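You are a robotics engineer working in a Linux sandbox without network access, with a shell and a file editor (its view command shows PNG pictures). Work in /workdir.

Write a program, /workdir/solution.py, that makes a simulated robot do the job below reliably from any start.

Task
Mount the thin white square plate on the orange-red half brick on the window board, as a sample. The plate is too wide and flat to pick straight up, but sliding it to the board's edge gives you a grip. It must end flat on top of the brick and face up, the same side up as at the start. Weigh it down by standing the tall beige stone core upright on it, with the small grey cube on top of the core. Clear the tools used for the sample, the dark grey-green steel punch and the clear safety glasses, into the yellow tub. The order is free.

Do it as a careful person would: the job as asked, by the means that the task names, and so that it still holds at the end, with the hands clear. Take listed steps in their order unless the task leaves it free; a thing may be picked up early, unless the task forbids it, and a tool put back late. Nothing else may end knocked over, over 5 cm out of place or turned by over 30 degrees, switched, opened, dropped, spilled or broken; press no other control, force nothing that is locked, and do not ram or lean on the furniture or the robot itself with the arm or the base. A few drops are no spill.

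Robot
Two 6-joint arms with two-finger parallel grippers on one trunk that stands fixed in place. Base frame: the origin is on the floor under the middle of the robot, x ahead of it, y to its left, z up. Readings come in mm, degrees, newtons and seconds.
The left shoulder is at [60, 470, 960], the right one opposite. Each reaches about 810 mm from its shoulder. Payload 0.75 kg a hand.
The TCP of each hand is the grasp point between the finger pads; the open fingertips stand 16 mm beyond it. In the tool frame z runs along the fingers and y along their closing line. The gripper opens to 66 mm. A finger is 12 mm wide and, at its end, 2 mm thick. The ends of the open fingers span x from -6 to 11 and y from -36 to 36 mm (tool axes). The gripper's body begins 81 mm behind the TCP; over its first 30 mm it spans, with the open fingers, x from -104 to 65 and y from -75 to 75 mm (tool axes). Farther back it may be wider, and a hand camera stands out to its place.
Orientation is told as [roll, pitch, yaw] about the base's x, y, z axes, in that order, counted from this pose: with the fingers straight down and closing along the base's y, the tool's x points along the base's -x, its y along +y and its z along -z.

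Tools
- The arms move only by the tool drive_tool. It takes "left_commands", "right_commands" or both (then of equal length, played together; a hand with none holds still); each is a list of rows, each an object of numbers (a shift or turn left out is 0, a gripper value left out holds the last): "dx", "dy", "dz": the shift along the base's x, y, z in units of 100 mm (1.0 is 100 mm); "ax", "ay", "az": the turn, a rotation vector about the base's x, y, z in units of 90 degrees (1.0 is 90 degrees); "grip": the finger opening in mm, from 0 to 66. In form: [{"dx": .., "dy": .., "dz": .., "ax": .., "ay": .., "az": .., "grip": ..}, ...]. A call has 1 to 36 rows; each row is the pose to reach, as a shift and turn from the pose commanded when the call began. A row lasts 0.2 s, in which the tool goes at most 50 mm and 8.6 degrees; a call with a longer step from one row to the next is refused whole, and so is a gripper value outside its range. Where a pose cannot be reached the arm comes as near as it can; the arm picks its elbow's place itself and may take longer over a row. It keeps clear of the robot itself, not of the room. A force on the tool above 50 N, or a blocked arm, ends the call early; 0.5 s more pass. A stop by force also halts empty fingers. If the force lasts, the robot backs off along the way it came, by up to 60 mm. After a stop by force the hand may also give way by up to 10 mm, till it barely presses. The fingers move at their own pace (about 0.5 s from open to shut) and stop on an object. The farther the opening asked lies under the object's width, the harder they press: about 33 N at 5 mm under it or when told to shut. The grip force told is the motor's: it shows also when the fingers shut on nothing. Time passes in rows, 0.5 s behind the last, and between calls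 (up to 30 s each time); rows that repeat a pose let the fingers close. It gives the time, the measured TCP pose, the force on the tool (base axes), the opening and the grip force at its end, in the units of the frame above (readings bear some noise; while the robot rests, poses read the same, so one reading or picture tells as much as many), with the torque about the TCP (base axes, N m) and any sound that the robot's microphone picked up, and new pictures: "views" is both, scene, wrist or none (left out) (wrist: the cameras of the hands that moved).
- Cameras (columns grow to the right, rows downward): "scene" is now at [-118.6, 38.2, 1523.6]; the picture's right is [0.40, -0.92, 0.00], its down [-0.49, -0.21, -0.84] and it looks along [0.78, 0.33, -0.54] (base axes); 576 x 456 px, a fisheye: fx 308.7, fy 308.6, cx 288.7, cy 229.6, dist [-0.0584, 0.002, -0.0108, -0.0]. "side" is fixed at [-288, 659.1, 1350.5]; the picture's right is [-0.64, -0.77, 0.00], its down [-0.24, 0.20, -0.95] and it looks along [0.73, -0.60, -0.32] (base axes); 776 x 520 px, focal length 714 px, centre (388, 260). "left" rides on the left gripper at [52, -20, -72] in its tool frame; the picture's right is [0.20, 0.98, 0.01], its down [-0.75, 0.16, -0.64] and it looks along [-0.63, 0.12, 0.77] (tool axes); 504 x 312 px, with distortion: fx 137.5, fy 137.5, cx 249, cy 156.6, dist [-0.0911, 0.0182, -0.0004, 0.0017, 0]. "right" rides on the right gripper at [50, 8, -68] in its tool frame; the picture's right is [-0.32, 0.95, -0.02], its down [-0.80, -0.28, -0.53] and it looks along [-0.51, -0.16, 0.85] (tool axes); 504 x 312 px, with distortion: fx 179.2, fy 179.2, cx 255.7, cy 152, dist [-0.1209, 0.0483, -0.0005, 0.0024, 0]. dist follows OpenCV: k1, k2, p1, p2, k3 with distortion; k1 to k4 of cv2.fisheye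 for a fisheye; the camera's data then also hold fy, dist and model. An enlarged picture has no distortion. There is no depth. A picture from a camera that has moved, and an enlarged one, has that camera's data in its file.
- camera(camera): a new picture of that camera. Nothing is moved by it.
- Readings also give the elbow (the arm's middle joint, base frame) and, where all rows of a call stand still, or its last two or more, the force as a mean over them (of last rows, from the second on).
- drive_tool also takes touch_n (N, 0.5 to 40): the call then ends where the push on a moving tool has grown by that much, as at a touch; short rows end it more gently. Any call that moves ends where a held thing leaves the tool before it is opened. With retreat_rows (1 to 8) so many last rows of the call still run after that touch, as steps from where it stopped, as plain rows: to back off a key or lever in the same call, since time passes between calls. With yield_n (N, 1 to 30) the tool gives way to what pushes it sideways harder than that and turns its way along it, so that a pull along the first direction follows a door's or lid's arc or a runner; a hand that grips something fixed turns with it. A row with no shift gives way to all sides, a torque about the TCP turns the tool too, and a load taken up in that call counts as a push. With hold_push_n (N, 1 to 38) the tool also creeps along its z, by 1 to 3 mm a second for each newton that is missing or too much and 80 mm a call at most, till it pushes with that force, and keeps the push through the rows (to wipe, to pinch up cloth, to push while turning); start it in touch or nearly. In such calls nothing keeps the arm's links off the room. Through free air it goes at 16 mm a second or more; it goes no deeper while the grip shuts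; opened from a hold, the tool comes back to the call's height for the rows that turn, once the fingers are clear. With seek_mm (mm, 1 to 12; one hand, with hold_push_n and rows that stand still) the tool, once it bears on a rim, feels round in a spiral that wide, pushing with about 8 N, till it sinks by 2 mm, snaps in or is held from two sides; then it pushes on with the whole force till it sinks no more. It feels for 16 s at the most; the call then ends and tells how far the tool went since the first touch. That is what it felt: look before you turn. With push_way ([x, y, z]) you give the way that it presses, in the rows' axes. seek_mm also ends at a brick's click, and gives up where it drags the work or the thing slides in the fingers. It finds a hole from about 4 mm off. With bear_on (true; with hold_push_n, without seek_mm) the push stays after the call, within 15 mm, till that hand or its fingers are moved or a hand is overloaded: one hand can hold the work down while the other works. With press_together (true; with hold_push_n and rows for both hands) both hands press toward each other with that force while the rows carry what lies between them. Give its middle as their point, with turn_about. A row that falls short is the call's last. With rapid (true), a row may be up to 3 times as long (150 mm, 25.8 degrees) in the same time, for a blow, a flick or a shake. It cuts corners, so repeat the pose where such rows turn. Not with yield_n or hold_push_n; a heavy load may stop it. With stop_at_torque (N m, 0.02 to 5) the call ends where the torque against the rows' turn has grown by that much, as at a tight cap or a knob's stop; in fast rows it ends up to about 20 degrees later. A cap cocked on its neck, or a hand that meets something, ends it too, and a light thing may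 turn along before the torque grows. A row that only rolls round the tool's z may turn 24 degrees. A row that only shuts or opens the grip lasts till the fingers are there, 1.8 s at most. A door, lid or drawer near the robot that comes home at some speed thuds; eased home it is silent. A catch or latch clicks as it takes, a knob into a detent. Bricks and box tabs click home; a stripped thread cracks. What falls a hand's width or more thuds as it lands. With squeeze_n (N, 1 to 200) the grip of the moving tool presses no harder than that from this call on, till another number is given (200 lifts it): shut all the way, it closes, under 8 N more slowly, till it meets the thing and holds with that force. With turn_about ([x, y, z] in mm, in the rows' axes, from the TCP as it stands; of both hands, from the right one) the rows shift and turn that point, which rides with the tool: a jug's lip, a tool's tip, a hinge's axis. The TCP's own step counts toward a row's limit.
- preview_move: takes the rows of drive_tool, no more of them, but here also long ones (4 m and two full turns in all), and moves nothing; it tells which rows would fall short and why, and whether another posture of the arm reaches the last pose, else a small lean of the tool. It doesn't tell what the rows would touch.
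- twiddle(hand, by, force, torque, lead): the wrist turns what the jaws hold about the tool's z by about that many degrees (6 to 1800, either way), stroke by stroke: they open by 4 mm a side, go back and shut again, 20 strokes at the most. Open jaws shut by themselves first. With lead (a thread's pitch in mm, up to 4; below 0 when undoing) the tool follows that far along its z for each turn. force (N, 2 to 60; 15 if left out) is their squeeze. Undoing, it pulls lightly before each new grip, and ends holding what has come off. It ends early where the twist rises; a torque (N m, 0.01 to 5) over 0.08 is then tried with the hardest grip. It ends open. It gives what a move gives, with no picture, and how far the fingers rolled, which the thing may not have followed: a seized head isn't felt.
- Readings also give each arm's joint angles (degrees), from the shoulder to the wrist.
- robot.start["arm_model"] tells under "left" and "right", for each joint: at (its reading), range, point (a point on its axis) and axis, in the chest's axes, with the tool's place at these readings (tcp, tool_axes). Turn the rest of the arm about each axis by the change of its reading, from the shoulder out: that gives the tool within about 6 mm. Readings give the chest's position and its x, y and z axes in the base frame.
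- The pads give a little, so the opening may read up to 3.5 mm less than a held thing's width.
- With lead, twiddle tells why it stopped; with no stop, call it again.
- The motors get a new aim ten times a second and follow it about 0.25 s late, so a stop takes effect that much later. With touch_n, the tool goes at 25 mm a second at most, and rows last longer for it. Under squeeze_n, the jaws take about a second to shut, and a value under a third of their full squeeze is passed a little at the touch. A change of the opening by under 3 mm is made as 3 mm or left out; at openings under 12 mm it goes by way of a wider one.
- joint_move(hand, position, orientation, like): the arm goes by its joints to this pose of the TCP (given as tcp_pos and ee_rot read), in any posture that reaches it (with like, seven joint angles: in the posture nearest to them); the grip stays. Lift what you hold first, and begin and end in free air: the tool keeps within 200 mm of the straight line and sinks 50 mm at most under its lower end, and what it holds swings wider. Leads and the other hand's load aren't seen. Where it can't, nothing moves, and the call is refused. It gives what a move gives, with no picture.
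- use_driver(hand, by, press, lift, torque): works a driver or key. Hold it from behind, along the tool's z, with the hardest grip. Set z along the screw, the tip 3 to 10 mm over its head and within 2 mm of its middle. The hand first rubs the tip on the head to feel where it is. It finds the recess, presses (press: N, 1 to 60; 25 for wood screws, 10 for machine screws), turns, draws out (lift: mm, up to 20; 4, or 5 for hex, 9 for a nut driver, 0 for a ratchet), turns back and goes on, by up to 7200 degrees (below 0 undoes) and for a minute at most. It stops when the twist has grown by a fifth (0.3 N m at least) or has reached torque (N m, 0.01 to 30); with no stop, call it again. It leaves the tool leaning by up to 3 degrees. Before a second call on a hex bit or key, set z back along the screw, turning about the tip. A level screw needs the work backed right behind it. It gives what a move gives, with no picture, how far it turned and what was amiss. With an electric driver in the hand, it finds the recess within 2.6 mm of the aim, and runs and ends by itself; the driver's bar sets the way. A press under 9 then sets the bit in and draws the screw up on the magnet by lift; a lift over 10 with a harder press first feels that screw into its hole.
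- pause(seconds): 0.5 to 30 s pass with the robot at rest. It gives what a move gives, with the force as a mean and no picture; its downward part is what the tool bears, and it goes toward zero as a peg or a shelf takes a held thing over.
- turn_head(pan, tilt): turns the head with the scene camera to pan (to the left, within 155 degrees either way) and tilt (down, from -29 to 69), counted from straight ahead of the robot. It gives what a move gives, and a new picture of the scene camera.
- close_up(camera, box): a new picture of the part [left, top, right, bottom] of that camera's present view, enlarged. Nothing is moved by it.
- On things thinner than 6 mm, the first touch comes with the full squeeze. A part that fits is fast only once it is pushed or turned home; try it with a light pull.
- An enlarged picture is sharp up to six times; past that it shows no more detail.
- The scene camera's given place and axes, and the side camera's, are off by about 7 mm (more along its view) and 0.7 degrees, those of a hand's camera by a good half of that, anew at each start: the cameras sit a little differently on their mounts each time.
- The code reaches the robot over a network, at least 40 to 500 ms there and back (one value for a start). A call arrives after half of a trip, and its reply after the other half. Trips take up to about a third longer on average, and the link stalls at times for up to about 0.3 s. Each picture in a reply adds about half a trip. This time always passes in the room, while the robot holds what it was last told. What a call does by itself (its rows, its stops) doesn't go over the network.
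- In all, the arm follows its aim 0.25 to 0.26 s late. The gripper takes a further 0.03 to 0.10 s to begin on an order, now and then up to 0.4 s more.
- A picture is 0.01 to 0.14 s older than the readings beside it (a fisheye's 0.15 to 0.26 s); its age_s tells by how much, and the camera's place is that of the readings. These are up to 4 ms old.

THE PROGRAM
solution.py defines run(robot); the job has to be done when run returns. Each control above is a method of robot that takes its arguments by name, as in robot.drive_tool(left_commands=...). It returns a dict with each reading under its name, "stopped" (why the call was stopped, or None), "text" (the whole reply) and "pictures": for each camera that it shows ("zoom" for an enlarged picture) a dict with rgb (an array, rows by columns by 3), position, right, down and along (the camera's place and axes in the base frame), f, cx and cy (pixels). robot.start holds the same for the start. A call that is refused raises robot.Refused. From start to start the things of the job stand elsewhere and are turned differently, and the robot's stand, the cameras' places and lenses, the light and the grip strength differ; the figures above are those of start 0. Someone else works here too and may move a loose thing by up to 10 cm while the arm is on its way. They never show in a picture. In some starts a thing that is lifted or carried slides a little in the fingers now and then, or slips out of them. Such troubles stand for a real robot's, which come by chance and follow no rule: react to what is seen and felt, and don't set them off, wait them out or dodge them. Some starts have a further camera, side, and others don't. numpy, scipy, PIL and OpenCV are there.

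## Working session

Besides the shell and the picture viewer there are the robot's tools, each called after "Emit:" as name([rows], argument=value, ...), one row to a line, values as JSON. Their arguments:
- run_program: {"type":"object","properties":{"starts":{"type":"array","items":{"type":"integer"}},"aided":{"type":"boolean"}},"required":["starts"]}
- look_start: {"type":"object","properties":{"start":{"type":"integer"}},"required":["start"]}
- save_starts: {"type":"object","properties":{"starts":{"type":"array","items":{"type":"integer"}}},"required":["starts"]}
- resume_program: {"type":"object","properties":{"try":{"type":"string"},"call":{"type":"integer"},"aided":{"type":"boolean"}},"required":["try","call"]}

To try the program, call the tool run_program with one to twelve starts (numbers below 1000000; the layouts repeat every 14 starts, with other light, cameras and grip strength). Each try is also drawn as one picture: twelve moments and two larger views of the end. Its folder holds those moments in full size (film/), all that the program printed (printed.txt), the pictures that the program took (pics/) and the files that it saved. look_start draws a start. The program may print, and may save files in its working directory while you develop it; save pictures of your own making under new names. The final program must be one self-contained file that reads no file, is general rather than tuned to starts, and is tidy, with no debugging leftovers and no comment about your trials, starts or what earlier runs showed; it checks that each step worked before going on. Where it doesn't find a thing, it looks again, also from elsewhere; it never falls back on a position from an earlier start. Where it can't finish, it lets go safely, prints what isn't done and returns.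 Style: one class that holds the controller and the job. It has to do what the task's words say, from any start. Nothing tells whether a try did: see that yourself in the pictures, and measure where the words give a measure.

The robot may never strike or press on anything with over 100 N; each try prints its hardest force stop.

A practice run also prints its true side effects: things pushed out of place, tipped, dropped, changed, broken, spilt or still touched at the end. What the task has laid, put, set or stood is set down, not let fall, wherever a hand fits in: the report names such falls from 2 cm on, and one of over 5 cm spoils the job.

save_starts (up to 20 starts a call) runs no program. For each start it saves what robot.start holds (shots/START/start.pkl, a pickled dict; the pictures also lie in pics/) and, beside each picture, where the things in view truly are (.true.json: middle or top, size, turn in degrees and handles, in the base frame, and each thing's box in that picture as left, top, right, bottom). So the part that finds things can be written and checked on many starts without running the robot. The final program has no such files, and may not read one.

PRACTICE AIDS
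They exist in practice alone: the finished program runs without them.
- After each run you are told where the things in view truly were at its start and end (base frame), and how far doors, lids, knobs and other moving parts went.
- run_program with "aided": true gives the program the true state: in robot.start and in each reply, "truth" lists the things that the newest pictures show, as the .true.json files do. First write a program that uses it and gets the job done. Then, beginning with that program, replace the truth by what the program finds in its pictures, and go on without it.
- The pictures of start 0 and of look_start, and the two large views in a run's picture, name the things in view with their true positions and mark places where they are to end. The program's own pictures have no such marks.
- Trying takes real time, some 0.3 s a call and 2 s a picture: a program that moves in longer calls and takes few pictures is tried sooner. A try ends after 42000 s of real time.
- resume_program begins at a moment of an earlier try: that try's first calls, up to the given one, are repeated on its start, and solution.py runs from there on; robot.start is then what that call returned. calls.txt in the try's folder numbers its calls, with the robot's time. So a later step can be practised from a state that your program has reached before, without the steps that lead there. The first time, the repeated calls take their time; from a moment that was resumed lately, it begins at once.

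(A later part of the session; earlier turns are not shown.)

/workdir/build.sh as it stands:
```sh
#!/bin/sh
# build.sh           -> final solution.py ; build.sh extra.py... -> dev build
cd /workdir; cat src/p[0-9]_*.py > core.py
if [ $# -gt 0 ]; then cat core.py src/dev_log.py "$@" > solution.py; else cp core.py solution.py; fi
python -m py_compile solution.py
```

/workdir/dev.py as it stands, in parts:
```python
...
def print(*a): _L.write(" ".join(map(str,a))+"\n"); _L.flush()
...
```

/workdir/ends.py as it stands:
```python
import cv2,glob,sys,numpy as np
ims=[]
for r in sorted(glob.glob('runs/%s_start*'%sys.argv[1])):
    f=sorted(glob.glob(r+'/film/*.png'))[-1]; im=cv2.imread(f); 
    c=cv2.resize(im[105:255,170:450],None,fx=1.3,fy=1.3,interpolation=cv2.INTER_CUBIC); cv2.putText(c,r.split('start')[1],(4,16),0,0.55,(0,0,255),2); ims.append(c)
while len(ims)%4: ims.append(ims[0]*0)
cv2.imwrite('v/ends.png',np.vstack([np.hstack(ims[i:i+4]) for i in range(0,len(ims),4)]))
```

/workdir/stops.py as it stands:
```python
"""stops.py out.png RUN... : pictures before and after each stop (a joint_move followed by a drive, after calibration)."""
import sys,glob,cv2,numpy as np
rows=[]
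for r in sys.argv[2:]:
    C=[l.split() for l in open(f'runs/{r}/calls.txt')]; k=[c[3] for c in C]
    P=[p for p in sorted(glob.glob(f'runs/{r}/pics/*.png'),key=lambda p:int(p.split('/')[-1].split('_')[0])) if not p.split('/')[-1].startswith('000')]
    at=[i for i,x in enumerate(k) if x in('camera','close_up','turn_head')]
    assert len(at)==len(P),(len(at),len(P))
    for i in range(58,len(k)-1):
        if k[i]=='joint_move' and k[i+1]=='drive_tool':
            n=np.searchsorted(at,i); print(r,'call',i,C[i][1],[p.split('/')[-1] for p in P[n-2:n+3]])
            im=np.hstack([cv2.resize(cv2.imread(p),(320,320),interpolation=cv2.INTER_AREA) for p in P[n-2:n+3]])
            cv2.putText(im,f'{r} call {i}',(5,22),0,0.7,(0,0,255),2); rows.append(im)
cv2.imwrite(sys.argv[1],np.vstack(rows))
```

Emit:
run_program(starts=[70222,70223,70224,70225,70226,70227,70228,70229,70230,70231,70232,70233])

```text
start 70222: the program ran to its end; ended at 811 s after 342 calls; force stops 0; side effects: none; picture: runs/039_start70222/film.png
truly, at the start (base frame, mm): safety glasses middle [364.0, 93.0, 881.0], turned 96.0 degrees; rinsing tub middle [507.0, 348.0, 927.0], turned -109.0 degrees; masonry punch middle [432.0, 142.0, 873.0], turned -81.0 degrees; blank face plate middle [492.0, -38.0, 867.0], turned -10.0 degrees; half brick middle [401.0, -154.0, 893.0], turned 75.0 degrees; stone core middle [517.0, -176.0, 935.0], turned 109.0 degrees; cement mortar cube middle [505.0, 189.0, 882.0], turned 150.0 degrees; scrap of red barrier tape middle [434.0, -249.0, 868.0], its own corners [[355.0, -236.0, 862.0], [363.0, -287.0, 866.0], [514.0, -262.0, 864.0], [506.0, -213.0, 862.0]], 81% lying open; yellow card middle [398.0, 442.0, 863.0], its own corners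 [[376.0, 471.0, 862.0], [371.0, 416.0, 862.0], [421.0, 412.0, 862.0], [425.0, 467.0, 862.0]], 100% lying open
truly, at the end (base frame, mm): safety glasses middle [520.0, 309.0, 932.0], turned -19.0 degrees; rinsing tub middle [507.0, 342.0, 927.0], turned -107.0 degrees; masonry punch middle [518.0, 346.0, 938.0], turned -159.0 degrees; blank face plate middle [398.0, -154.0, 929.0], turned -37.0 degrees; half brick middle [401.0, -154.0, 893.0], turned 75.0 degrees; stone core middle [397.0, -153.0, 1006.0], turned 104.0 degrees; cement mortar cube middle [392.0, -153.0, 1098.0], turned 28.0 degrees; yellow card middle [398.0, 442.0, 863.0], its own corners [[376.0, 471.0, 862.0], [371.0, 416.0, 862.0], [421.0, 412.0, 862.0], [425.0, 467.0, 862.0]], 100% lying open; laser level head middle [500.0, 567.0, 1017.0], turned to 0.0 degrees (shut 0.0, open 360.0); laser level middle [495.0, 569.0, 983.0], turned -109.0 degrees
truly, parts that move: laser level head turns from 0 (shut) to 360 (open) degrees: 0 at the start, 0 to 0 on the way, 0 at the end; laser level power button slides from 0 (shut) to 3 (open) mm: -0 at the start, -0 to -0 on the way, -0 at the end; front window left casement turns from 0 (shut) to 75 (open) degrees: 0 at the start, 0 to 0 on the way, 0 at the end; front window right casement turns from 0 (shut) to 75 (open) degrees: 0 at the start, 0 to 0 on the way, 0 at the end
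The job is done.

start 70223: the program ran to its end; ended at 1267 s after 505 calls; force stops 0; side effects: none; picture: runs/039_start70223/film.png
truly, at the start (base frame, mm): safety glasses middle [353.0, 160.0, 889.0], turned 91.0 degrees; rinsing tub middle [402.0, 403.0, 935.0], turned -94.0 degrees; masonry punch middle [412.0, 207.0, 880.0], turned -90.0 degrees; blank face plate middle [476.0, 84.0, 874.0], turned -138.0 degrees; half brick middle [390.0, -51.0, 901.0], turned -84.0 degrees; stone core middle [543.0, -18.0, 942.0], turned 0.0 degrees; cement mortar cube middle [473.0, 234.0, 890.0], turned 119.0 degrees; yellow card middle [301.0, 510.0, 871.0], its own corners [[273.0, 534.0, 870.0], [279.0, 480.0, 870.0], [329.0, 485.0, 870.0], [323.0, 540.0, 870.0]], 100% lying open; scrap of red barrier tape middle [469.0, -161.0, 875.0], its own corners [[389.0, -164.0, 870.0], [407.0, -212.0, 874.0], [550.0, -159.0, 872.0], [533.0, -112.0, 870.0]], 81% lying open
truly, at the end (base frame, mm): safety glasses middle [371.0, 384.0, 940.0], turned -86.0 degrees; rinsing tub middle [401.0, 402.0, 935.0], turned -93.0 degrees; masonry punch middle [401.0, 396.0, 943.0], turned -60.0 degrees; blank face plate middle [390.0, -49.0, 936.0], turned -157.0 degrees; half brick middle [390.0, -51.0, 901.0], turned -84.0 degrees; stone core middle [390.0, -48.0, 1013.0], turned -46.0 degrees; cement mortar cube middle [385.0, -47.0, 1106.0], turned 30.0 degrees; yellow card middle [301.0, 510.0, 871.0], its own corners [[273.0, 534.0, 870.0], [279.0, 480.0, 870.0], [329.0, 485.0, 870.0], [323.0, 540.0, 870.0]], 100% lying open; laser level power button middle [305.0, 662.0, 912.0], slid to -0.0 (shut 0.0, open 3.0); laser level middle [372.0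, 653.0, 990.0], turned -98.0 degrees; offcut of red cord middle [353.0, 766.0, 875.0]
truly, parts that move: laser level head turns from 0 (shut) to 360 (open) degrees: 0 at the start, 0 to 0 on the way, 0 at the end; laser level power button slides from 0 (shut) to 3 (open) mm: -0 at the start, -0 to -0 on the way, -0 at the end; front window left casement turns from 0 (shut) to 75 (open) degrees: 0 at the start, 0 to 0 on the way, 0 at the end; front window right casement turns from 0 (shut) to 75 (open) degrees: 0 at the start, 0 to 0 on the way, 0 at the end
Setback: something is in the left hand's way
The job is done.

start 70224: the program ran to its end; ended at 887 s after 389 calls; force stops 0; side effects: none; picture: runs/039_start70224/film.png
truly, at the start (base frame, mm): safety glasses middle [344.0, 154.0, 880.0], turned 96.0 degrees; rinsing tub middle [445.0, 423.0, 926.0], turned 28.0 degrees; masonry punch middle [404.0, 220.0, 871.0], turned -83.0 degrees; blank face plate middle [518.0, 65.0, 865.0], turned -113.0 degrees; half brick middle [387.0, -49.0, 892.0], turned 11.0 degrees; stone core middle [559.0, -54.0, 933.0], turned 47.0 degrees; cement mortar cube middle [481.0, 289.0, 881.0], turned 73.0 degrees; yellow card middle [314.0, 513.0, 862.0], its own corners [[286.0, 537.0, 861.0], [293.0, 483.0, 861.0], [342.0, 489.0, 861.0], [336.0, 543.0, 861.0]], 100% lying open
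truly, at the end (base frame, mm): safety glasses middle [423.0, 398.0, 931.0], turned -50.0 degrees; rinsing tub middle [443.0, 424.0, 926.0], turned 29.0 degrees; masonry punch middle [452.0, 416.0, 937.0], turned -39.0 degrees; blank face plate middle [391.0, -50.0, 927.0], turned -135.0 degrees; half brick middle [388.0, -49.0, 892.0], turned 11.0 degrees; stone core middle [391.0, -48.0, 1004.0], turned 0.0 degrees; cement mortar cube middle [390.0, -46.0, 1097.0], turned -60.0 degrees; yellow card middle [314.0, 513.0, 862.0], its own corners [[286.0, 537.0, 861.0], [293.0, 483.0, 861.0], [342.0, 489.0, 861.0], [336.0, 543.0, 861.0]], 100% lying open; laser level power button middle [317.0, 666.0, 903.0], slid to -0.0 (shut 0.0, open 3.0); laser level middle [384.0, 657.0, 981.0], turned -97.0 degrees; offcut of red cord middle [323.0, 763.0, 866.0]
truly, parts that move: laser level head turns from 0 (shut) to 360 (open) degrees: 0 at the start, 0 to 0 on the way, 0 at the end; laser level power button slides from 0 (shut) to 3 (open) mm: -0 at the start, -0 to -0 on the way, -0 at the end; front window right casement turns from 0 (shut) to 75 (open) degrees: 0 at the start, 0 to 0 on the way, 0 at the end; front window left casement turns from 0 (shut) to 75 (open) degrees: 0 at the start, 0 to 0 on the way, 0 at the end
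Setback: the left arm was stopped: stopped in row 9 (left hand): the held thing left the tool; the commanded pose is now the measured one
Setback: someone has moved the plate
The job is done.

start 70225: the program ran to its end; ended at 803 s after 345 calls; force stops 0; side effects: none; picture: runs/039_start70225/film.png
truly, at the start (base frame, mm): safety glasses middle [396.0, 186.0, 884.0], turned 80.0 degrees; rinsing tub middle [529.0, 323.0, 930.0], turned -107.0 degrees; masonry punch middle [452.0, 172.0, 876.0], turned -92.0 degrees; blank face plate middle [405.0, 6.0, 870.0], turned 151.0 degrees; half brick middle [401.0, -122.0, 896.0], turned -1.0 degrees; stone core middle [521.0, -89.0, 938.0], turned -143.0 degrees; cement mortar cube middle [557.0, 64.0, 885.0], turned -24.0 degrees; scrap of red barrier tape middle [494.0, -219.0, 871.0], its own corners [[413.0, -211.0, 865.0], [425.0, -261.0, 869.0], [574.0, -227.0, 868.0], [563.0, -179.0, 865.0]], 81% lying open
truly, at the end (base frame, mm): safety glasses middle [511.0, 263.0, 935.0], turned 114.0 degrees; rinsing tub middle [538.0, 275.0, 930.0], turned -107.0 degrees; masonry punch middle [543.0, 271.0, 939.0], turned -69.0 degrees; blank face plate middle [405.0, -122.0, 932.0], turned 130.0 degrees; half brick middle [401.0, -122.0, 896.0], turned -1.0 degrees; stone core middle [402.0, -119.0, 1009.0], turned 169.0 degrees; cement mortar cube middle [398.0, -115.0, 1101.0], turned -59.0 degrees; yellow card middle [414.0, 468.0, 866.0], its own corners [[390.0, 496.0, 865.0], [388.0, 441.0, 865.0], [438.0, 440.0, 865.0], [440.0, 495.0, 866.0]], 100% lying open; laser level power button middle [438.0, 619.0, 907.0], slid to -0.0 (shut 0.0, open 3.0); laser level middle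 [503.0, 601.0, 986.0], turned -105.0 degrees
truly, parts that move: laser level head turns from 0 (shut) to 360 (open) degrees: 0 at the start, 0 to 0 on the way, 0 at the end; laser level power button slides from 0 (shut) to 3 (open) mm: -0 at the start, -0 to -0 on the way, -0 at the end; front window right casement turns from 0 (shut) to 75 (open) degrees: 0 at the start, 0 to 0 on the way, 0 at the end; front window left casement turns from 0 (shut) to 75 (open) degrees: 0 at the start, 0 to 0 on the way, 0 at the end
Setback: something has been moved
The job is done.

start 70226: the program ran to its end; ended at 817 s after 348 calls; force stops 0; side effects: none; picture: runs/039_start70226/film.png
truly, at the start (base frame, mm): safety glasses middle [384.0, 218.0, 876.0], turned -112.0 degrees; rinsing tub middle [515.0, 309.0, 922.0], turned -99.0 degrees; masonry punch middle [428.0, 149.0, 867.0], turned -112.0 degrees; blank face plate middle [489.0, -25.0, 862.0], turned -85.0 degrees; half brick middle [368.0, -117.0, 888.0], turned 167.0 degrees; stone core middle [475.0, -135.0, 929.0], turned -166.0 degrees; cement mortar cube middle [554.0, 79.0, 877.0], turned 101.0 degrees; scrap of red barrier tape middle [446.0, -229.0, 863.0], its own corners [[366.0, -217.0, 857.0], [375.0, -268.0, 861.0], [525.0, -242.0, 859.0], [518.0, -193.0, 857.0]], 81% lying open; yellow card middle [408.0, 461.0, 858.0], its own corners [[385.0, 490.0, 857.0], [381.0, 436.0, 857.0], [431.0, 432.0, 857.0], [435.0, 486.0, 857.0]], 100% lying open
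truly, at the end (base frame, mm): safety glasses middle [481.0, 287.0, 927.0], turned -80.0 degrees; rinsing tub middle [509.0, 306.0, 922.0], turned -97.0 degrees; masonry punch middle [510.0, 300.0, 931.0], turned -56.0 degrees; blank face plate middle [370.0, -116.0, 923.0], turned -81.0 degrees; half brick middle [368.0, -117.0, 888.0], turned 167.0 degrees; stone core middle [369.0, -115.0, 1001.0], turned -171.0 degrees; cement mortar cube middle [366.0, -113.0, 1093.0], turned 31.0 degrees; yellow card middle [408.0, 461.0, 858.0], its own corners [[385.0, 490.0, 857.0], [381.0, 436.0, 857.0], [431.0, 432.0, 857.0], [435.0, 486.0, 857.0]], 100% lying open; laser level middle [505.0, 588.0, 978.0], turned -109.0 degrees
truly, parts that move: laser level head turns from 0 (shut) to 360 (open) degrees: 0 at the start, 0 to 0 on the way, 0 at the end; laser level power button slides from 0 (shut) to 3 (open) mm: -0 at the start, -0 to -0 on the way, -0 at the end; front window right casement turns from 0 (shut) to 75 (open) degrees: 0 at the start, 0 to 0 on the way, 0 at the end; front window left casement turns from 0 (shut) to 75 (open) degrees: 0 at the start, 0 to 0 on the way, 0 at the end
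The job is done.

start 70227: the program ran to its end; ended at 877 s after 341 calls; force stops 0; side effects: none; picture: runs/039_start70227/film.png
truly, at the start (base frame, mm): safety glasses middle [314.0, 172.0, 893.0], turned 91.0 degrees; rinsing tub middle [406.0, 395.0, 939.0], turned 3.0 degrees; masonry punch middle [371.0, 212.0, 884.0], turned 87.0 degrees; blank face plate middle [327.0, 18.0, 878.0], turned -112.0 degrees; half brick middle [294.0, -121.0, 905.0], turned 82.0 degrees; stone core middle [448.0, -110.0, 946.0], turned 95.0 degrees; cement mortar cube middle [483.0, 123.0, 894.0], turned 103.0 degrees; yellow card middle [324.0, 476.0, 875.0], its own corners [[300.0, 504.0, 874.0], [298.0, 449.0, 874.0], [347.0, 447.0, 874.0], [350.0, 502.0, 874.0]], 100% lying open; long batten middle [182.0, -1026.0, 987.0], turned -92.0 degrees; laser level head middle [419.0, 606.0, 1029.0], turned to 0.0 degrees (shut 0.0, open 360.0)
truly, at the end (base frame, mm): safety glasses middle [440.0, 374.0, 944.0], turned -144.0 degrees; rinsing tub middle [411.0, 391.0, 939.0], turned 4.0 degrees; masonry punch middle [415.0, 395.0, 947.0], turned 51.0 degrees; blank face plate middle [299.0, -120.0, 940.0], turned -142.0 degrees; half brick middle [294.0, -121.0, 905.0], turned 82.0 degrees; stone core middle [298.0, -120.0, 1017.0], turned 87.0 degrees; cement mortar cube middle [297.0, -119.0, 1110.0], turned 18.0 degrees; yellow card middle [324.0, 476.0, 875.0], its own corners [[300.0, 504.0, 874.0], [298.0, 449.0, 874.0], [347.0, 447.0, 874.0], [350.0, 502.0, 874.0]], 100% lying open; laser level power button middle [350.0, 626.0, 916.0], slid to -0.0 (shut 0.0, open 3.0); laser level middle [415.0, 607.0, 994.0], turned -106.0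 degrees; scrap of red barrier tape middle [392.0, -212.0, 879.0], its own corners [[312.0, -204.0, 874.0], [323.0, -254.0, 878.0], [472.0, -222.0, 876.0], [462.0, -173.0, 874.0]], 81% lying open; offcut of red cord middle [423.0, 703.0, 879.0]
truly, parts that move: laser level head turns from 0 (shut) to 360 (open) degrees: 0 at the start, 0 to 0 on the way, 0 at the end; laser level power button slides from 0 (shut) to 3 (open) mm: -0 at the start, -0 to -0 on the way, -0 at the end; front window right casement turns from 0 (shut) to 75 (open) degrees: 0 at the start, 0 to 0 on the way, 0 at the end; front window left casement turns from 0 (shut) to 75 (open) degrees: 0 at the start, 0 to 0 on the way, 0 at the end
The job is done.

start 70228: the program ran to its end; ended at 1170 s after 461 calls; force stops 0; side effects: none; picture: runs/039_start70228/film.png
truly, at the start (base frame, mm): safety glasses middle [393.0, 236.0, 892.0], turned 96.0 degrees; rinsing tub middle [518.0, 343.0, 938.0], turned -98.0 degrees; masonry punch middle [466.0, 181.0, 883.0], turned -71.0 degrees; blank face plate middle [457.0, 22.0, 877.0], turned 90.0 degrees; half brick middle [387.0, -102.0, 904.0], turned -87.0 degrees; stone core middle [505.0, -76.0, 945.0], turned 25.0 degrees; cement mortar cube middle [561.0, 205.0, 893.0], turned -90.0 degrees; long batten middle [272.0, -1017.0, 985.0], turned -92.0 degrees; yellow card middle [402.0, 485.0, 874.0], its own corners [[378.0, 513.0, 873.0], [376.0, 458.0, 873.0], [426.0, 457.0, 873.0], [428.0, 512.0, 873.0]], 100% lying open
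truly, at the end (base frame, mm): safety glasses middle [556.0, 362.0, 943.0], turned 176.0 degrees; rinsing tub middle [526.0, 344.0, 938.0], turned -99.0 degrees; masonry punch middle [533.0, 335.0, 949.0], turned 118.0 degrees; blank face plate middle [390.0, -98.0, 939.0], turned 57.0 degrees; half brick middle [387.0, -102.0, 904.0], turned -87.0 degrees; stone core middle [386.0, -100.0, 1016.0], turned -23.0 degrees; cement mortar cube middle [383.0, -100.0, 1109.0], turned -152.0 degrees; yellow card middle [402.0, 485.0, 874.0], its own corners [[378.0, 513.0, 873.0], [376.0, 458.0, 873.0], [426.0, 457.0, 873.0], [428.0, 512.0, 873.0]], 100% lying open; laser level head middle [497.0, 616.0, 1028.0], turned to 0.0 degrees (shut 0.0, open 360.0); laser level middle [492.0, 617.0, 993.0], turned -106.0 degrees
truly, parts that move: laser level head turns from 0 (shut) to 360 (open) degrees: 0 at the start, 0 to 0 on the way, 0 at the end; laser level power button slides from 0 (shut) to 3 (open) mm: -0 at the start, -0 to -0 on the way, -0 at the end; front window right casement turns from 0 (shut) to 75 (open) degrees: 0 at the start, 0 to 0 on the way, 0 at the end; front window left casement turns from 0 (shut) to 75 (open) degrees: 0 at the start, 0 to 0 on the way, 0 at the end
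Setback: the left arm was stopped: stopped in row 8 (left hand): the held thing left the tool; the commanded pose is now the measured one
Setback: the left arm was stopped: stopped in row 8 (left hand): the held thing left the tool; the commanded pose is now the measured one
The job is done.

start 70229: the program ran to its end; ended at 998 s after 376 calls; force stops 0; side effects: none; picture: runs/039_start70229/film.png
truly, at the start (base frame, mm): safety glasses middle [285.0, 139.0, 889.0], turned -90.0 degrees; rinsing tub middle [403.0, 314.0, 936.0], turned -96.0 degrees; masonry punch middle [349.0, 145.0, 881.0], turned -91.0 degrees; blank face plate middle [411.0, -14.0, 875.0], turned -158.0 degrees; half brick middle [327.0, -129.0, 901.0], turned -177.0 degrees; stone core middle [416.0, -133.0, 943.0], turned -8.0 degrees; cement mortar cube middle [430.0, 83.0, 890.0], turned -95.0 degrees; yellow card middle [272.0, 441.0, 871.0], its own corners [[246.0, 468.0, 871.0], [248.0, 413.0, 871.0], [298.0, 415.0, 871.0], [296.0, 470.0, 871.0]], 100% lying open
truly, at the end (base frame, mm): safety glasses middle [371.0, 303.0, 940.0], turned -83.0 degrees; rinsing tub middle [403.0, 314.0, 936.0], turned -97.0 degrees; masonry punch middle [405.0, 309.0, 944.0], turned -71.0 degrees; blank face plate middle [326.0, -128.0, 937.0], turned -162.0 degrees; half brick middle [327.0, -129.0, 901.0], turned -177.0 degrees; stone core middle [326.0, -128.0, 1014.0], turned 0.0 degrees; cement mortar cube middle [326.0, -127.0, 1107.0], turned -160.0 degrees; laser level middle [351.0, 580.0, 991.0], turned -101.0 degrees; yellow card middle [272.0, 441.0, 871.0], its own corners [[246.0, 468.0, 871.0], [248.0, 413.0, 871.0], [298.0, 415.0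, 871.0], [296.0, 470.0, 871.0]], 100% lying open; offcut of red cord middle [324.0, 697.0, 875.0]; scrap of red barrier tape middle [399.0, -238.0, 876.0], its own corners [[318.0, -236.0, 871.0], [333.0, -285.0, 875.0], [479.0, -241.0, 873.0], [465.0, -193.0, 871.0]], 81% lying open
truly, parts that move: laser level head turns from 0 (shut) to 360 (open) degrees: 0 at the start, 0 to 0 on the way, 0 at the end; laser level power button slides from 0 (shut) to 3 (open) mm: -0 at the start, -0 to -0 on the way, -0 at the end; front window right casement turns from 0 (shut) to 75 (open) degrees: 0 at the start, 0 to 0 on the way, 0 at the end; front window left casement turns from 0 (shut) to 75 (open) degrees: 0 at the start, 0 to 0 on the way, 0 at the end
Setback: someone has moved the plate
The job is done.

start 70230: the program ran to its end; ended at 1010 s after 349 calls; force stops 0; side effects: core sample tipped; core sample was dropped, not set down; picture: runs/039_start70230/film.png
truly, at the start (base frame, mm): safety glasses middle [286.0, 203.0, 884.0], turned -87.0 degrees; rinsing tub middle [402.0, 402.0, 930.0], turned 82.0 degrees; masonry punch middle [370.0, 221.0, 875.0], turned -82.0 degrees; blank face plate middle [365.0, 51.0, 870.0], turned 76.0 degrees; half brick middle [350.0, -81.0, 896.0], turned -55.0 degrees; stone core middle [477.0, -25.0, 938.0], turned -134.0 degrees; cement mortar cube middle [473.0, 127.0, 885.0], turned -126.0 degrees; long batten middle [302.0, -1007.0, 978.0], turned -85.0 degrees; front window right casement middle [595.0, 64.0, 1447.0], turned to 0.0 degrees (shut 0.0, open 75.0); yellow card middle [260.0, 501.0, 866.0], its own corners [[232.0, 526.0, 865.0], [237.0, 471.0, 865.0], [287.0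, 475.0, 865.0], [282.0, 530.0, 865.0]], 100% lying open
truly, at the end (base frame, mm): safety glasses middle [427.0, 376.0, 935.0], turned 18.0 degrees; rinsing tub middle [400.0, 398.0, 930.0], turned 86.0 degrees; masonry punch middle [407.0, 399.0, 939.0], turned 43.0 degrees; blank face plate middle [350.0, -84.0, 932.0], turned 71.0 degrees; half brick middle [348.0, -81.0, 896.0], turned -56.0 degrees; stone core middle [451.0, -116.0, 893.0], turned -159.0 degrees; cement mortar cube middle [473.0, 127.0, 885.0], turned -126.0 degrees; yellow card middle [260.0, 501.0, 866.0], its own corners [[232.0, 526.0, 865.0], [237.0, 471.0, 865.0], [287.0, 475.0, 865.0], [282.0, 530.0, 865.0]], 100% lying open; laser level middle [334.0, 642.0, 986.0], turned -99.0 degrees; offcut of red cord middle [297.0, 759.0, 870.0]
truly, parts that move: front window right casement turns from 0 (shut) to 75 (open) degrees: 0 at the start, 0 to 0 on the way, 0 at the end; laser level head turns from 0 (shut) to 360 (open) degrees: 0 at the start, 0 to 0 on the way, 0 at the end; laser level power button slides from 0 (shut) to 3 (open) mm: -0 at the start, -0 to -0 on the way, -0 at the end; front window left casement turns from 0 (shut) to 75 (open) degrees: 0 at the start, 0 to 0 on the way, 0 at the end
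Setback: something has been moved
Setback: the right arm was stopped: stopped in row 8 (right hand): the held thing left the tool; the commanded pose is now the measured one
Setback: no hand gets at the core
Setback: no hand gets at the core
Setback: no hand gets at the core
Setback: no hand gets at the core
Setback: no hand gets at the core
Setback: no hand gets at the core
Setback: no hand gets at the core
Setback: no hand gets at the core
Setback: no hand gets at the core
Setback: no hand gets at the core
Not in place: core, cube.

start 70231: the program ran to its end; ended at 817 s after 313 calls; force stops 0; side effects: none; picture: runs/039_start70231/film.png
truly, at the start (base frame, mm): safety glasses middle [343.0, 227.0, 892.0], turned 74.0 degrees; rinsing tub middle [472.0, 443.0, 938.0], turned -93.0 degrees; masonry punch middle [413.0, 261.0, 883.0], turned -90.0 degrees; blank face plate middle [481.0, 97.0, 878.0], turned 76.0 degrees; half brick middle [342.0, -30.0, 904.0], turned -2.0 degrees; stone core middle [482.0, 6.0, 945.0], turned 104.0 degrees; cement mortar cube middle [528.0, 245.0, 893.0], turned 173.0 degrees; yellow card middle [363.0, 559.0, 874.0], its own corners [[339.0, 588.0, 873.0], [337.0, 533.0, 873.0], [387.0, 531.0, 873.0], [389.0, 586.0, 873.0]], 100% lying open; scrap of red barrier tape middle [434.0, -128.0, 879.0], its own corners [[353.0, -120.0, 873.0], [364.0, -170.0, 877.0], [513.0, -138.0, 875.0], [504.0, -89.0, 873.0]], 81% lying open
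truly, at the end (base frame, mm): safety glasses middle [444.0, 428.0, 943.0], turned 127.0 degrees; rinsing tub middle [473.0, 442.0, 938.0], turned -94.0 degrees; masonry punch middle [478.0, 439.0, 947.0], turned -48.0 degrees; blank face plate middle [346.0, -29.0, 939.0], turned 50.0 degrees; half brick middle [344.0, -31.0, 904.0], turned -2.0 degrees; stone core middle [344.0, -30.0, 1017.0], turned 125.0 degrees; cement mortar cube middle [339.0, -31.0, 1109.0], turned 119.0 degrees; yellow card middle [363.0, 559.0, 874.0], its own corners [[339.0, 588.0, 873.0], [337.0, 533.0, 873.0], [387.0, 531.0, 873.0], [389.0, 586.0, 873.0]], 100% lying open; laser level head middle [458.0, 690.0, 1028.0], turned to 0.0 degrees (shut 0.0, open 360.0); laser level power button middle [388.0, 710.0, 915.0], slid to -0.0 (shut 0.0, open 3.0); laser level middle [453.0, 691.0, 994.0], turned -106.0 degrees
truly, parts that move: laser level power button slides from 0 (shut) to 3 (open) mm: -0 at the start, -0 to -0 on the way, -0 at the end; laser level head turns from 0 (shut) to 360 (open) degrees: 0 at the start, 0 to 0 on the way, 0 at the end; front window right casement turns from 0 (shut) to 75 (open) degrees: 0 at the start, 0 to 0 on the way, 0 at the end; front window left casement turns from 0 (shut) to 75 (open) degrees: 0 at the start, 0 to 0 on the way, 0 at the end
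The job is done.

start 70232: the program ran to its end; ended at 788 s after 293 calls; force stops 0; side effects: none; picture: runs/039_start70232/film.png
truly, at the start (base frame, mm): safety glasses middle [312.0, 450.0, 877.0], turned 97.0 degrees; rinsing tub middle [451.0, 496.0, 923.0], turned -92.0 degrees; masonry punch middle [395.0, 318.0, 868.0], turned -68.0 degrees; blank face plate middle [383.0, 144.0, 862.0], turned -90.0 degrees; half brick middle [315.0, 29.0, 889.0], turned -3.0 degrees; stone core middle [401.0, 9.0, 930.0], turned 16.0 degrees; cement mortar cube middle [516.0, 210.0, 878.0], turned -92.0 degrees; long batten middle [182.0, -881.0, 971.0], turned -93.0 degrees; front window right casement middle [618.0, 141.0, 1440.0], turned to 0.0 degrees (shut 0.0, open 75.0)
truly, at the end (base frame, mm): safety glasses middle [430.0, 469.0, 928.0], turned 121.0 degrees; rinsing tub middle [450.0, 494.0, 923.0], turned -95.0 degrees; masonry punch middle [454.0, 491.0, 931.0], turned -44.0 degrees; blank face plate middle [308.0, 26.0, 924.0], turned -120.0 degrees; half brick middle [315.0, 29.0, 889.0], turned -3.0 degrees; stone core middle [311.0, 27.0, 1001.0], turned -21.0 degrees; cement mortar cube middle [309.0, 26.0, 1094.0], turned -119.0 degrees; yellow card middle [346.0, 618.0, 859.0], its own corners [[322.0, 647.0, 858.0], [319.0, 592.0, 858.0], [369.0, 590.0, 858.0], [372.0, 645.0, 858.0]], 100% lying open; long batten middle [182.0, -881.0, 971.0], turned -93.0 degrees; laser level power button middle [374.0, 769.0, 900.0], slid to -0.0 (shut 0.0, open 3.0); laser level middle [439.0, 749.0, 978.0], turned -107.0 degrees
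truly, parts that move: front window right casement turns from 0 (shut) to 75 (open) degrees: 0 at the start, 0 to 0 on the way, 0 at the end; laser level head turns from 0 (shut) to 360 (open) degrees: 0 at the start, 0 to 0 on the way, 0 at the end; laser level power button slides from 0 (shut) to 3 (open) mm: -0 at the start, -0 to -0 on the way, -0 at the end; front window left casement turns from 0 (shut) to 75 (open) degrees: 0 at the start, 0 to 0 on the way, 0 at the end
The job is done.

start 70233: the program ran to its end; ended at 883 s after 395 calls; force stops 0; side effects: none; picture: runs/039_start70233/film.png
truly, at the start (base frame, mm): safety glasses middle [390.0, 250.0, 887.0], turned -81.0 degrees; rinsing tub middle [466.0, 430.0, 934.0], turned 19.0 degrees; masonry punch middle [451.0, 244.0, 879.0], turned -94.0 degrees; blank face plate middle [432.0, 59.0, 873.0], turned 109.0 degrees; half brick middle [426.0, -73.0, 899.0], turned 6.0 degrees; stone core middle [558.0, 11.0, 941.0], turned 61.0 degrees; cement mortar cube middle [530.0, 188.0, 888.0], turned 104.0 degrees; yellow card middle [363.0, 514.0, 869.0], its own corners [[336.0, 539.0, 869.0], [341.0, 484.0, 869.0], [391.0, 489.0, 869.0], [385.0, 544.0, 869.0]], 100% lying open; laser level head middle [439.0, 657.0, 1023.0], turned to 0.0 degrees (shut 0.0, open 360.0)
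truly, at the end (base frame, mm): safety glasses middle [434.0, 424.0, 938.0], turned 123.0 degrees; rinsing tub middle [465.0, 430.0, 934.0], turned 19.0 degrees; masonry punch middle [464.0, 443.0, 946.0], turned -81.0 degrees; blank face plate middle [429.0, -71.0, 935.0], turned 115.0 degrees; half brick middle [426.0, -73.0, 899.0], turned 6.0 degrees; stone core middle [428.0, -69.0, 1012.0], turned 74.0 degrees; cement mortar cube middle [420.0, -64.0, 1105.0], turned 37.0 degrees; yellow card middle [363.0, 514.0, 869.0], its own corners [[336.0, 539.0, 869.0], [341.0, 484.0, 869.0], [391.0, 489.0, 869.0], [385.0, 544.0, 869.0]], 100% lying open; laser level middle [434.0, 657.0, 989.0], turned -98.0 degrees; offcut of red cord middle [368.0, 741.0, 873.0]
truly, parts that move: laser level head turns from 0 (shut) to 360 (open) degrees: 0 at the start, 0 to 0 on the way, 0 at the end; laser level power button slides from 0 (shut) to 3 (open) mm: -0 at the start, -0 to -0 on the way, -0 at the end; front window left casement turns from 0 (shut) to 75 (open) degrees: 0 at the start, 0 to 0 on the way, 0 at the end; front window right casement turns from 0 (shut) to 75 (open) degrees: 0 at the start, 0 to 0 on the way, 0 at the end
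The job is done.
```

```bash
cd /workdir && mv solution_038.py solution_039.py; python ends.py 039; python stops.py v/out.png 039_start70230 039_start70224 039_start70228; awk '$1>255 && $1<322{printf "%s:%s:%s ",$1,$2,substr($4,1,2)}' runs/039_start70230/calls.txt
```

```text
039_start70230 call 310 834.9 ['350_zoom.png', '351_right.png', '362_zoom.png', '363_zoom.png', '364_zoom.png']
039_start70224 call 76 201.3 ['092_zoom.png', '093_left.png', '101_zoom.png', '102_zoom.png', '103_zoom.png']
039_start70228 call 76 225.1 ['093_zoom.png', '094_left.png', '103_zoom.png', '104_zoom.png', '105_zoom.png']
039_start70228 call 418 1073.6 ['463_zoom.png', '464_left.png', '472_zoom.png', '473_zoom.png', '474_zoom.png']
256:673.9:dr 257:674.2:cl 258:674.6:ca 259:678.2:dr 260:679.6:dr 261:682.6:dr 262:689.0:dr 263:693.4:dr 264:694.4:jo 265:694.7:cl 266:695.1:cl 267:695.6:cl 268:712.1:dr 269:721.7:dr 270:727.7:dr 271:728.0:cl 272:728.5:cl 273:728.9:cl 274:729.5:ca 275:736.2:dr 276:737.8:dr 277:739.2:dr 278:740.4:dr 279:740.7:cl 280:741.2:ca 281:744.8:dr 282:746.2:dr 283:747.6:dr 284:749.1:dr 285:750.4:dr 286:752.8:dr 287:759.0:dr 288:763.1:dr 289:769.0:dr 290:770.0:jo 291:770.3:cl 292:770.7:cl 293:771.1:cl 294:787.8:dr 295:804.5:dr 296:808.5:dr 297:810.7:dr 298:811.0:cl 299:811.4:cl 300:811.9:cl 301:812.4:ca 302:819.1:dr 303:820.8:dr 304:822.6:dr 305:824.0:dr 306:824.3:cl 307:824.8:ca 308:827.9:dr 309:830.3:dr 310:833.8:dr 311:834.9:jo 312:836.1:dr 313:845.2:dr 314:849.4:dr 315:856.0:dr 316:857.1:jo 317:857.3:cl 318:857.8:cl 319:858.2:cl 320:874.1:cl 321:874.6:cl 
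```

View /workdir/v/ends.png

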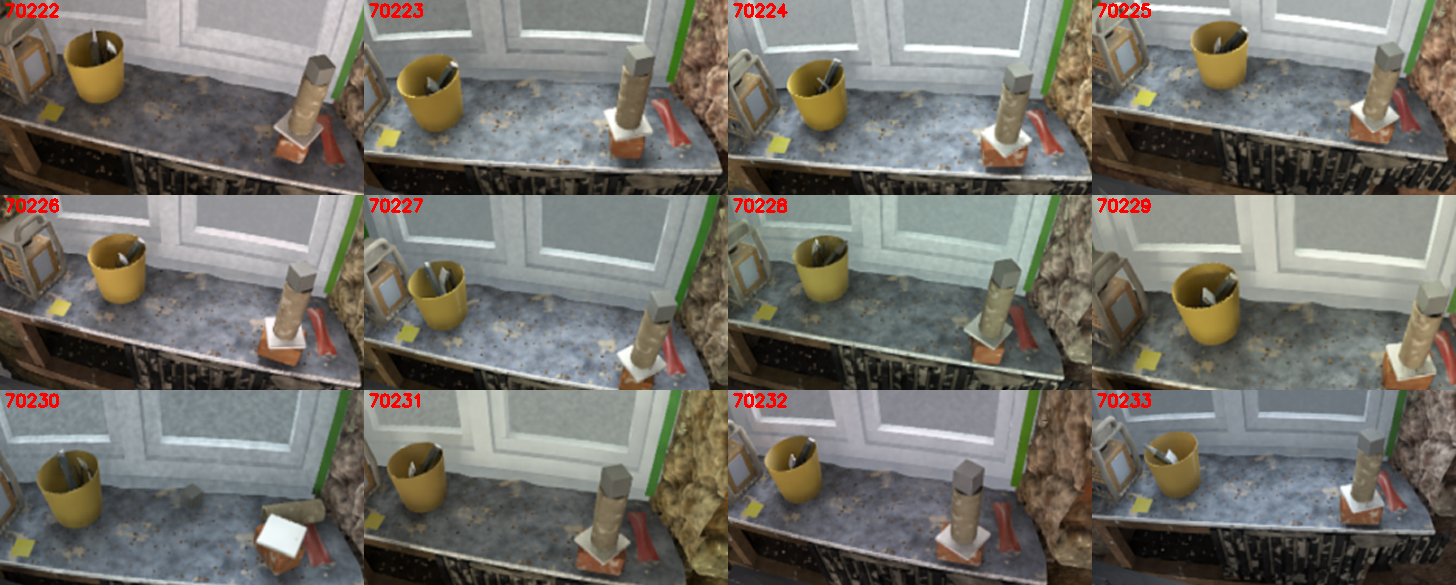

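View /workdir/v/out.png

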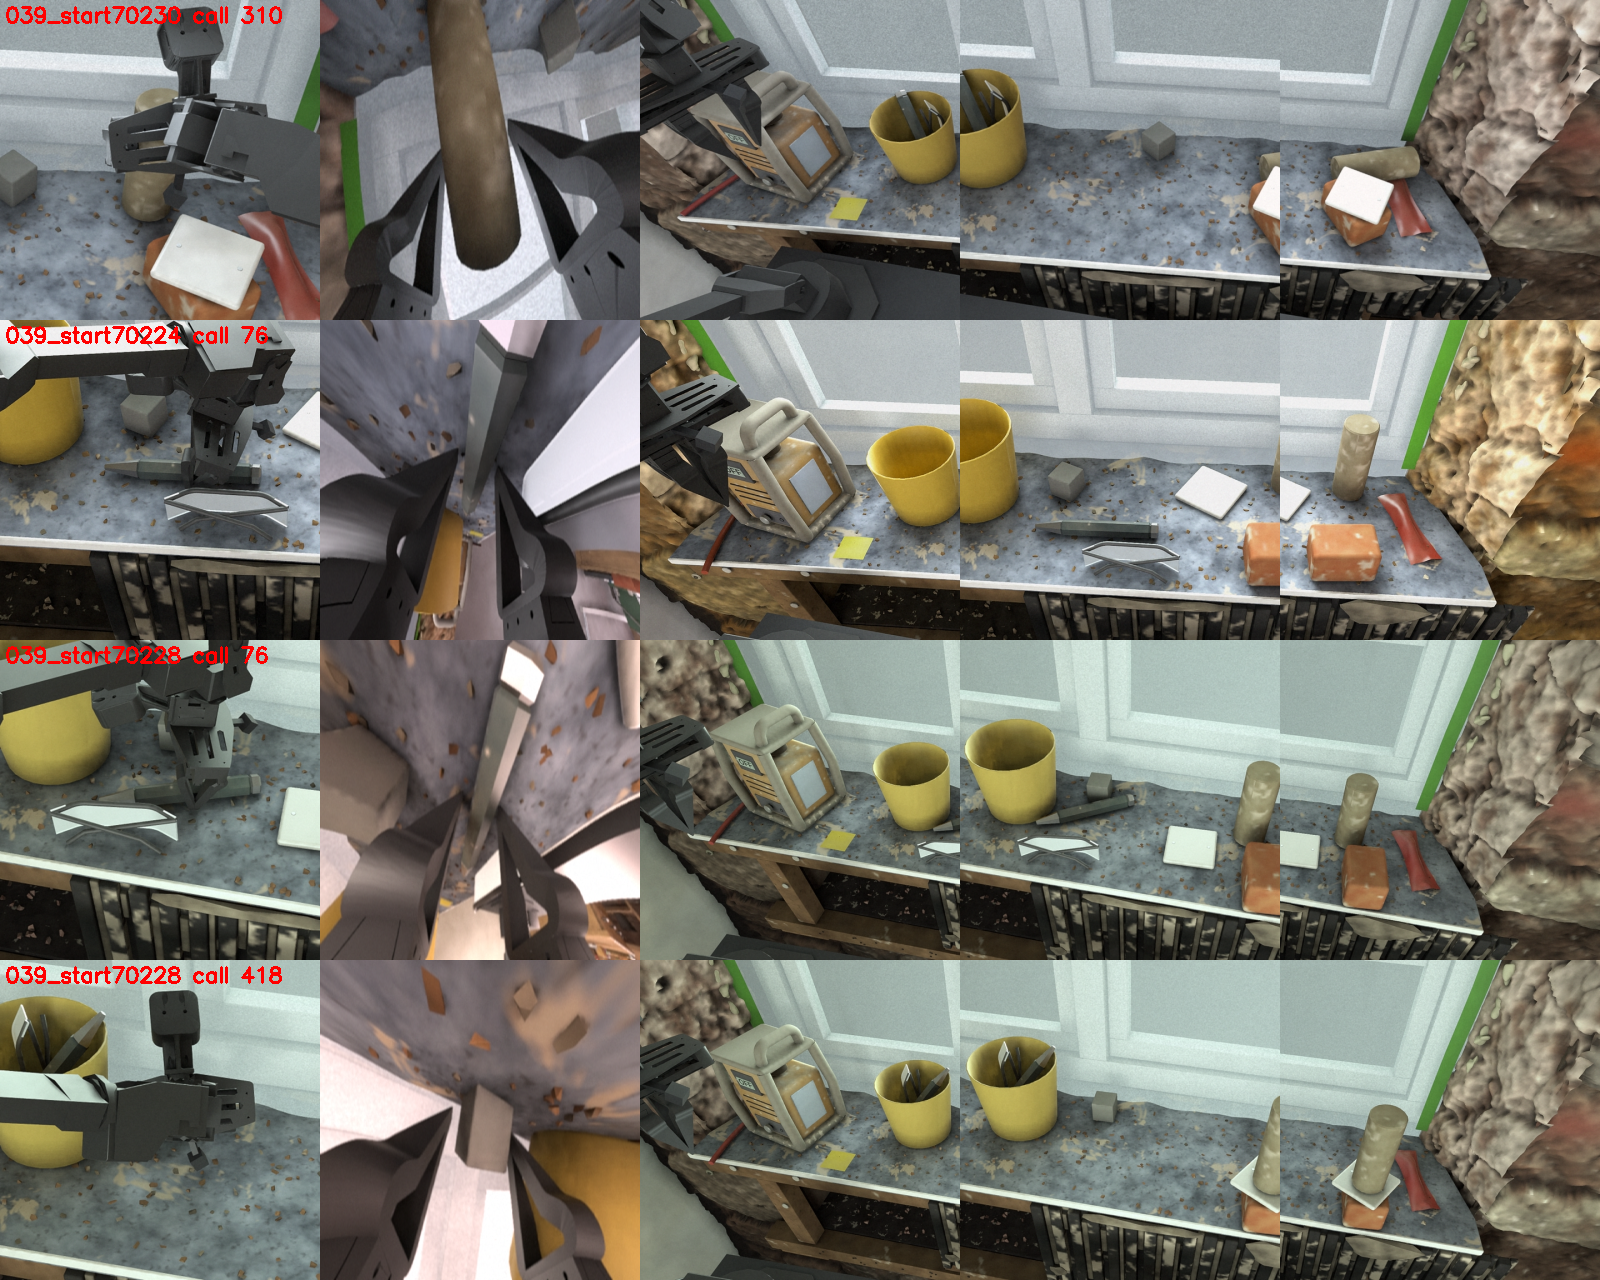

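Emit:
save_starts(starts=[70230])

```text
shots/70230: start.pkl, pics/000_scene.true.json, pics/000_right.true.json, pics/000_left.true.json, pics/000_side.true.json
```

```bash
cd /workdir && cat > x8.py <<'E'
def run(robot):
    for k in range(2):
        r=robot.camera(camera='scene'); print(r['t'],r['right_tcp_pos'],r['right_ee_rot'],r['right_gripper_width'],[(t['centre'],t.get('tilt')) for t in r['truth'] if 'core' in t['name']])
        if not k:
            z=robot.close_up(camera='scene',box=[330,100,470,250]); cv2.imwrite('after.png',z['pictures']['zoom']['rgb'][:,:,::-1]); robot.pause(seconds=2)
E
./build.sh x8.py
```

```text
(no output)
```

Emit:
resume_program(try="039_start70230", call=310, aided=true)

```text
start 70230: the program crashed; ended at 834 s after 1 calls; force stops 0; side effects: core sample tipped; core sample was dropped, not set down; picture: runs/041_start70230/film.png
truly, at the start (base frame, mm): safety glasses middle [286.0, 203.0, 884.0], turned -87.0 degrees; rinsing tub middle [402.0, 402.0, 930.0], turned 82.0 degrees; masonry punch middle [370.0, 221.0, 875.0], turned -82.0 degrees; blank face plate middle [365.0, 51.0, 870.0], turned 76.0 degrees; half brick middle [350.0, -81.0, 896.0], turned -55.0 degrees; stone core middle [477.0, -25.0, 938.0], turned -134.0 degrees; cement mortar cube middle [473.0, 127.0, 885.0], turned -126.0 degrees; long batten middle [302.0, -1007.0, 978.0], turned -85.0 degrees; front window right casement middle [595.0, 64.0, 1447.0], turned to 0.0 degrees (shut 0.0, open 75.0); yellow card middle [260.0, 501.0, 866.0], its own corners [[232.0, 526.0, 865.0], [237.0, 471.0, 865.0], [287.0, 475.0, 865.0], [282.0, 530.0, 865.0]], 100% lying open
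truly, at the end (base frame, mm): safety glasses middle [427.0, 376.0, 935.0], turned 18.0 degrees; rinsing tub middle [400.0, 398.0, 930.0], turned 86.0 degrees; masonry punch middle [407.0, 399.0, 939.0], turned 43.0 degrees; blank face plate middle [350.0, -84.0, 932.0], turned 71.0 degrees; half brick middle [348.0, -81.0, 896.0], turned -56.0 degrees; stone core middle [451.0, -116.0, 893.0], turned -159.0 degrees; cement mortar cube middle [473.0, 127.0, 885.0], turned -126.0 degrees; scrap of red barrier tape middle [407.0, -164.0, 869.0], its own corners [[326.0, -162.0, 867.0], [341.0, -211.0, 872.0], [487.0, -167.0, 869.0], [474.0, -119.0, 867.0]], 90% lying open; laser level head middle [339.0, 642.0, 1020.0], turned to 0.0 degrees (shut 0.0, open 360.0); yellow card middle [260.0, 501.0, 866.0], its own corners [[232.0, 526.0, 865.0], [237.0, 471.0, 865.0], [287.0, 475.0, 865.0], [282.0, 530.0, 865.0]], 100% lying open; laser level middle [334.0, 642.0, 986.0], turned -99.0 degrees; front window right casement middle [595.0, 64.0, 1447.0], turned to 0.0 degrees (shut 0.0, open 75.0); offcut of red cord middle [297.0, 759.0, 870.0]
truly, parts that move: front window right casement turns from 0 (shut) to 75 (open) degrees: 0 at the start, 0 to 0 on the way, 0 at the end; laser level head turns from 0 (shut) to 360 (open) degrees: 0 at the start, 0 to 0 on the way, 0 at the end; front window left casement turns from 0 (shut) to 75 (open) degrees: 0 at the start, 0 to 0 on the way, 0 at the end
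Traceback (most recent call last):
  File "solution.py", line 1896, in run
    r=robot.camera(camera='scene'); print(r['t'],r['right_tcp_pos'],r['right_ee_rot'],r['right_gripper_width'],[(t['centre'],t.get('tilt')) for t in r['truth'] if 'core' in t['name']])
                                          ~^^^^^
KeyError: 't'
```

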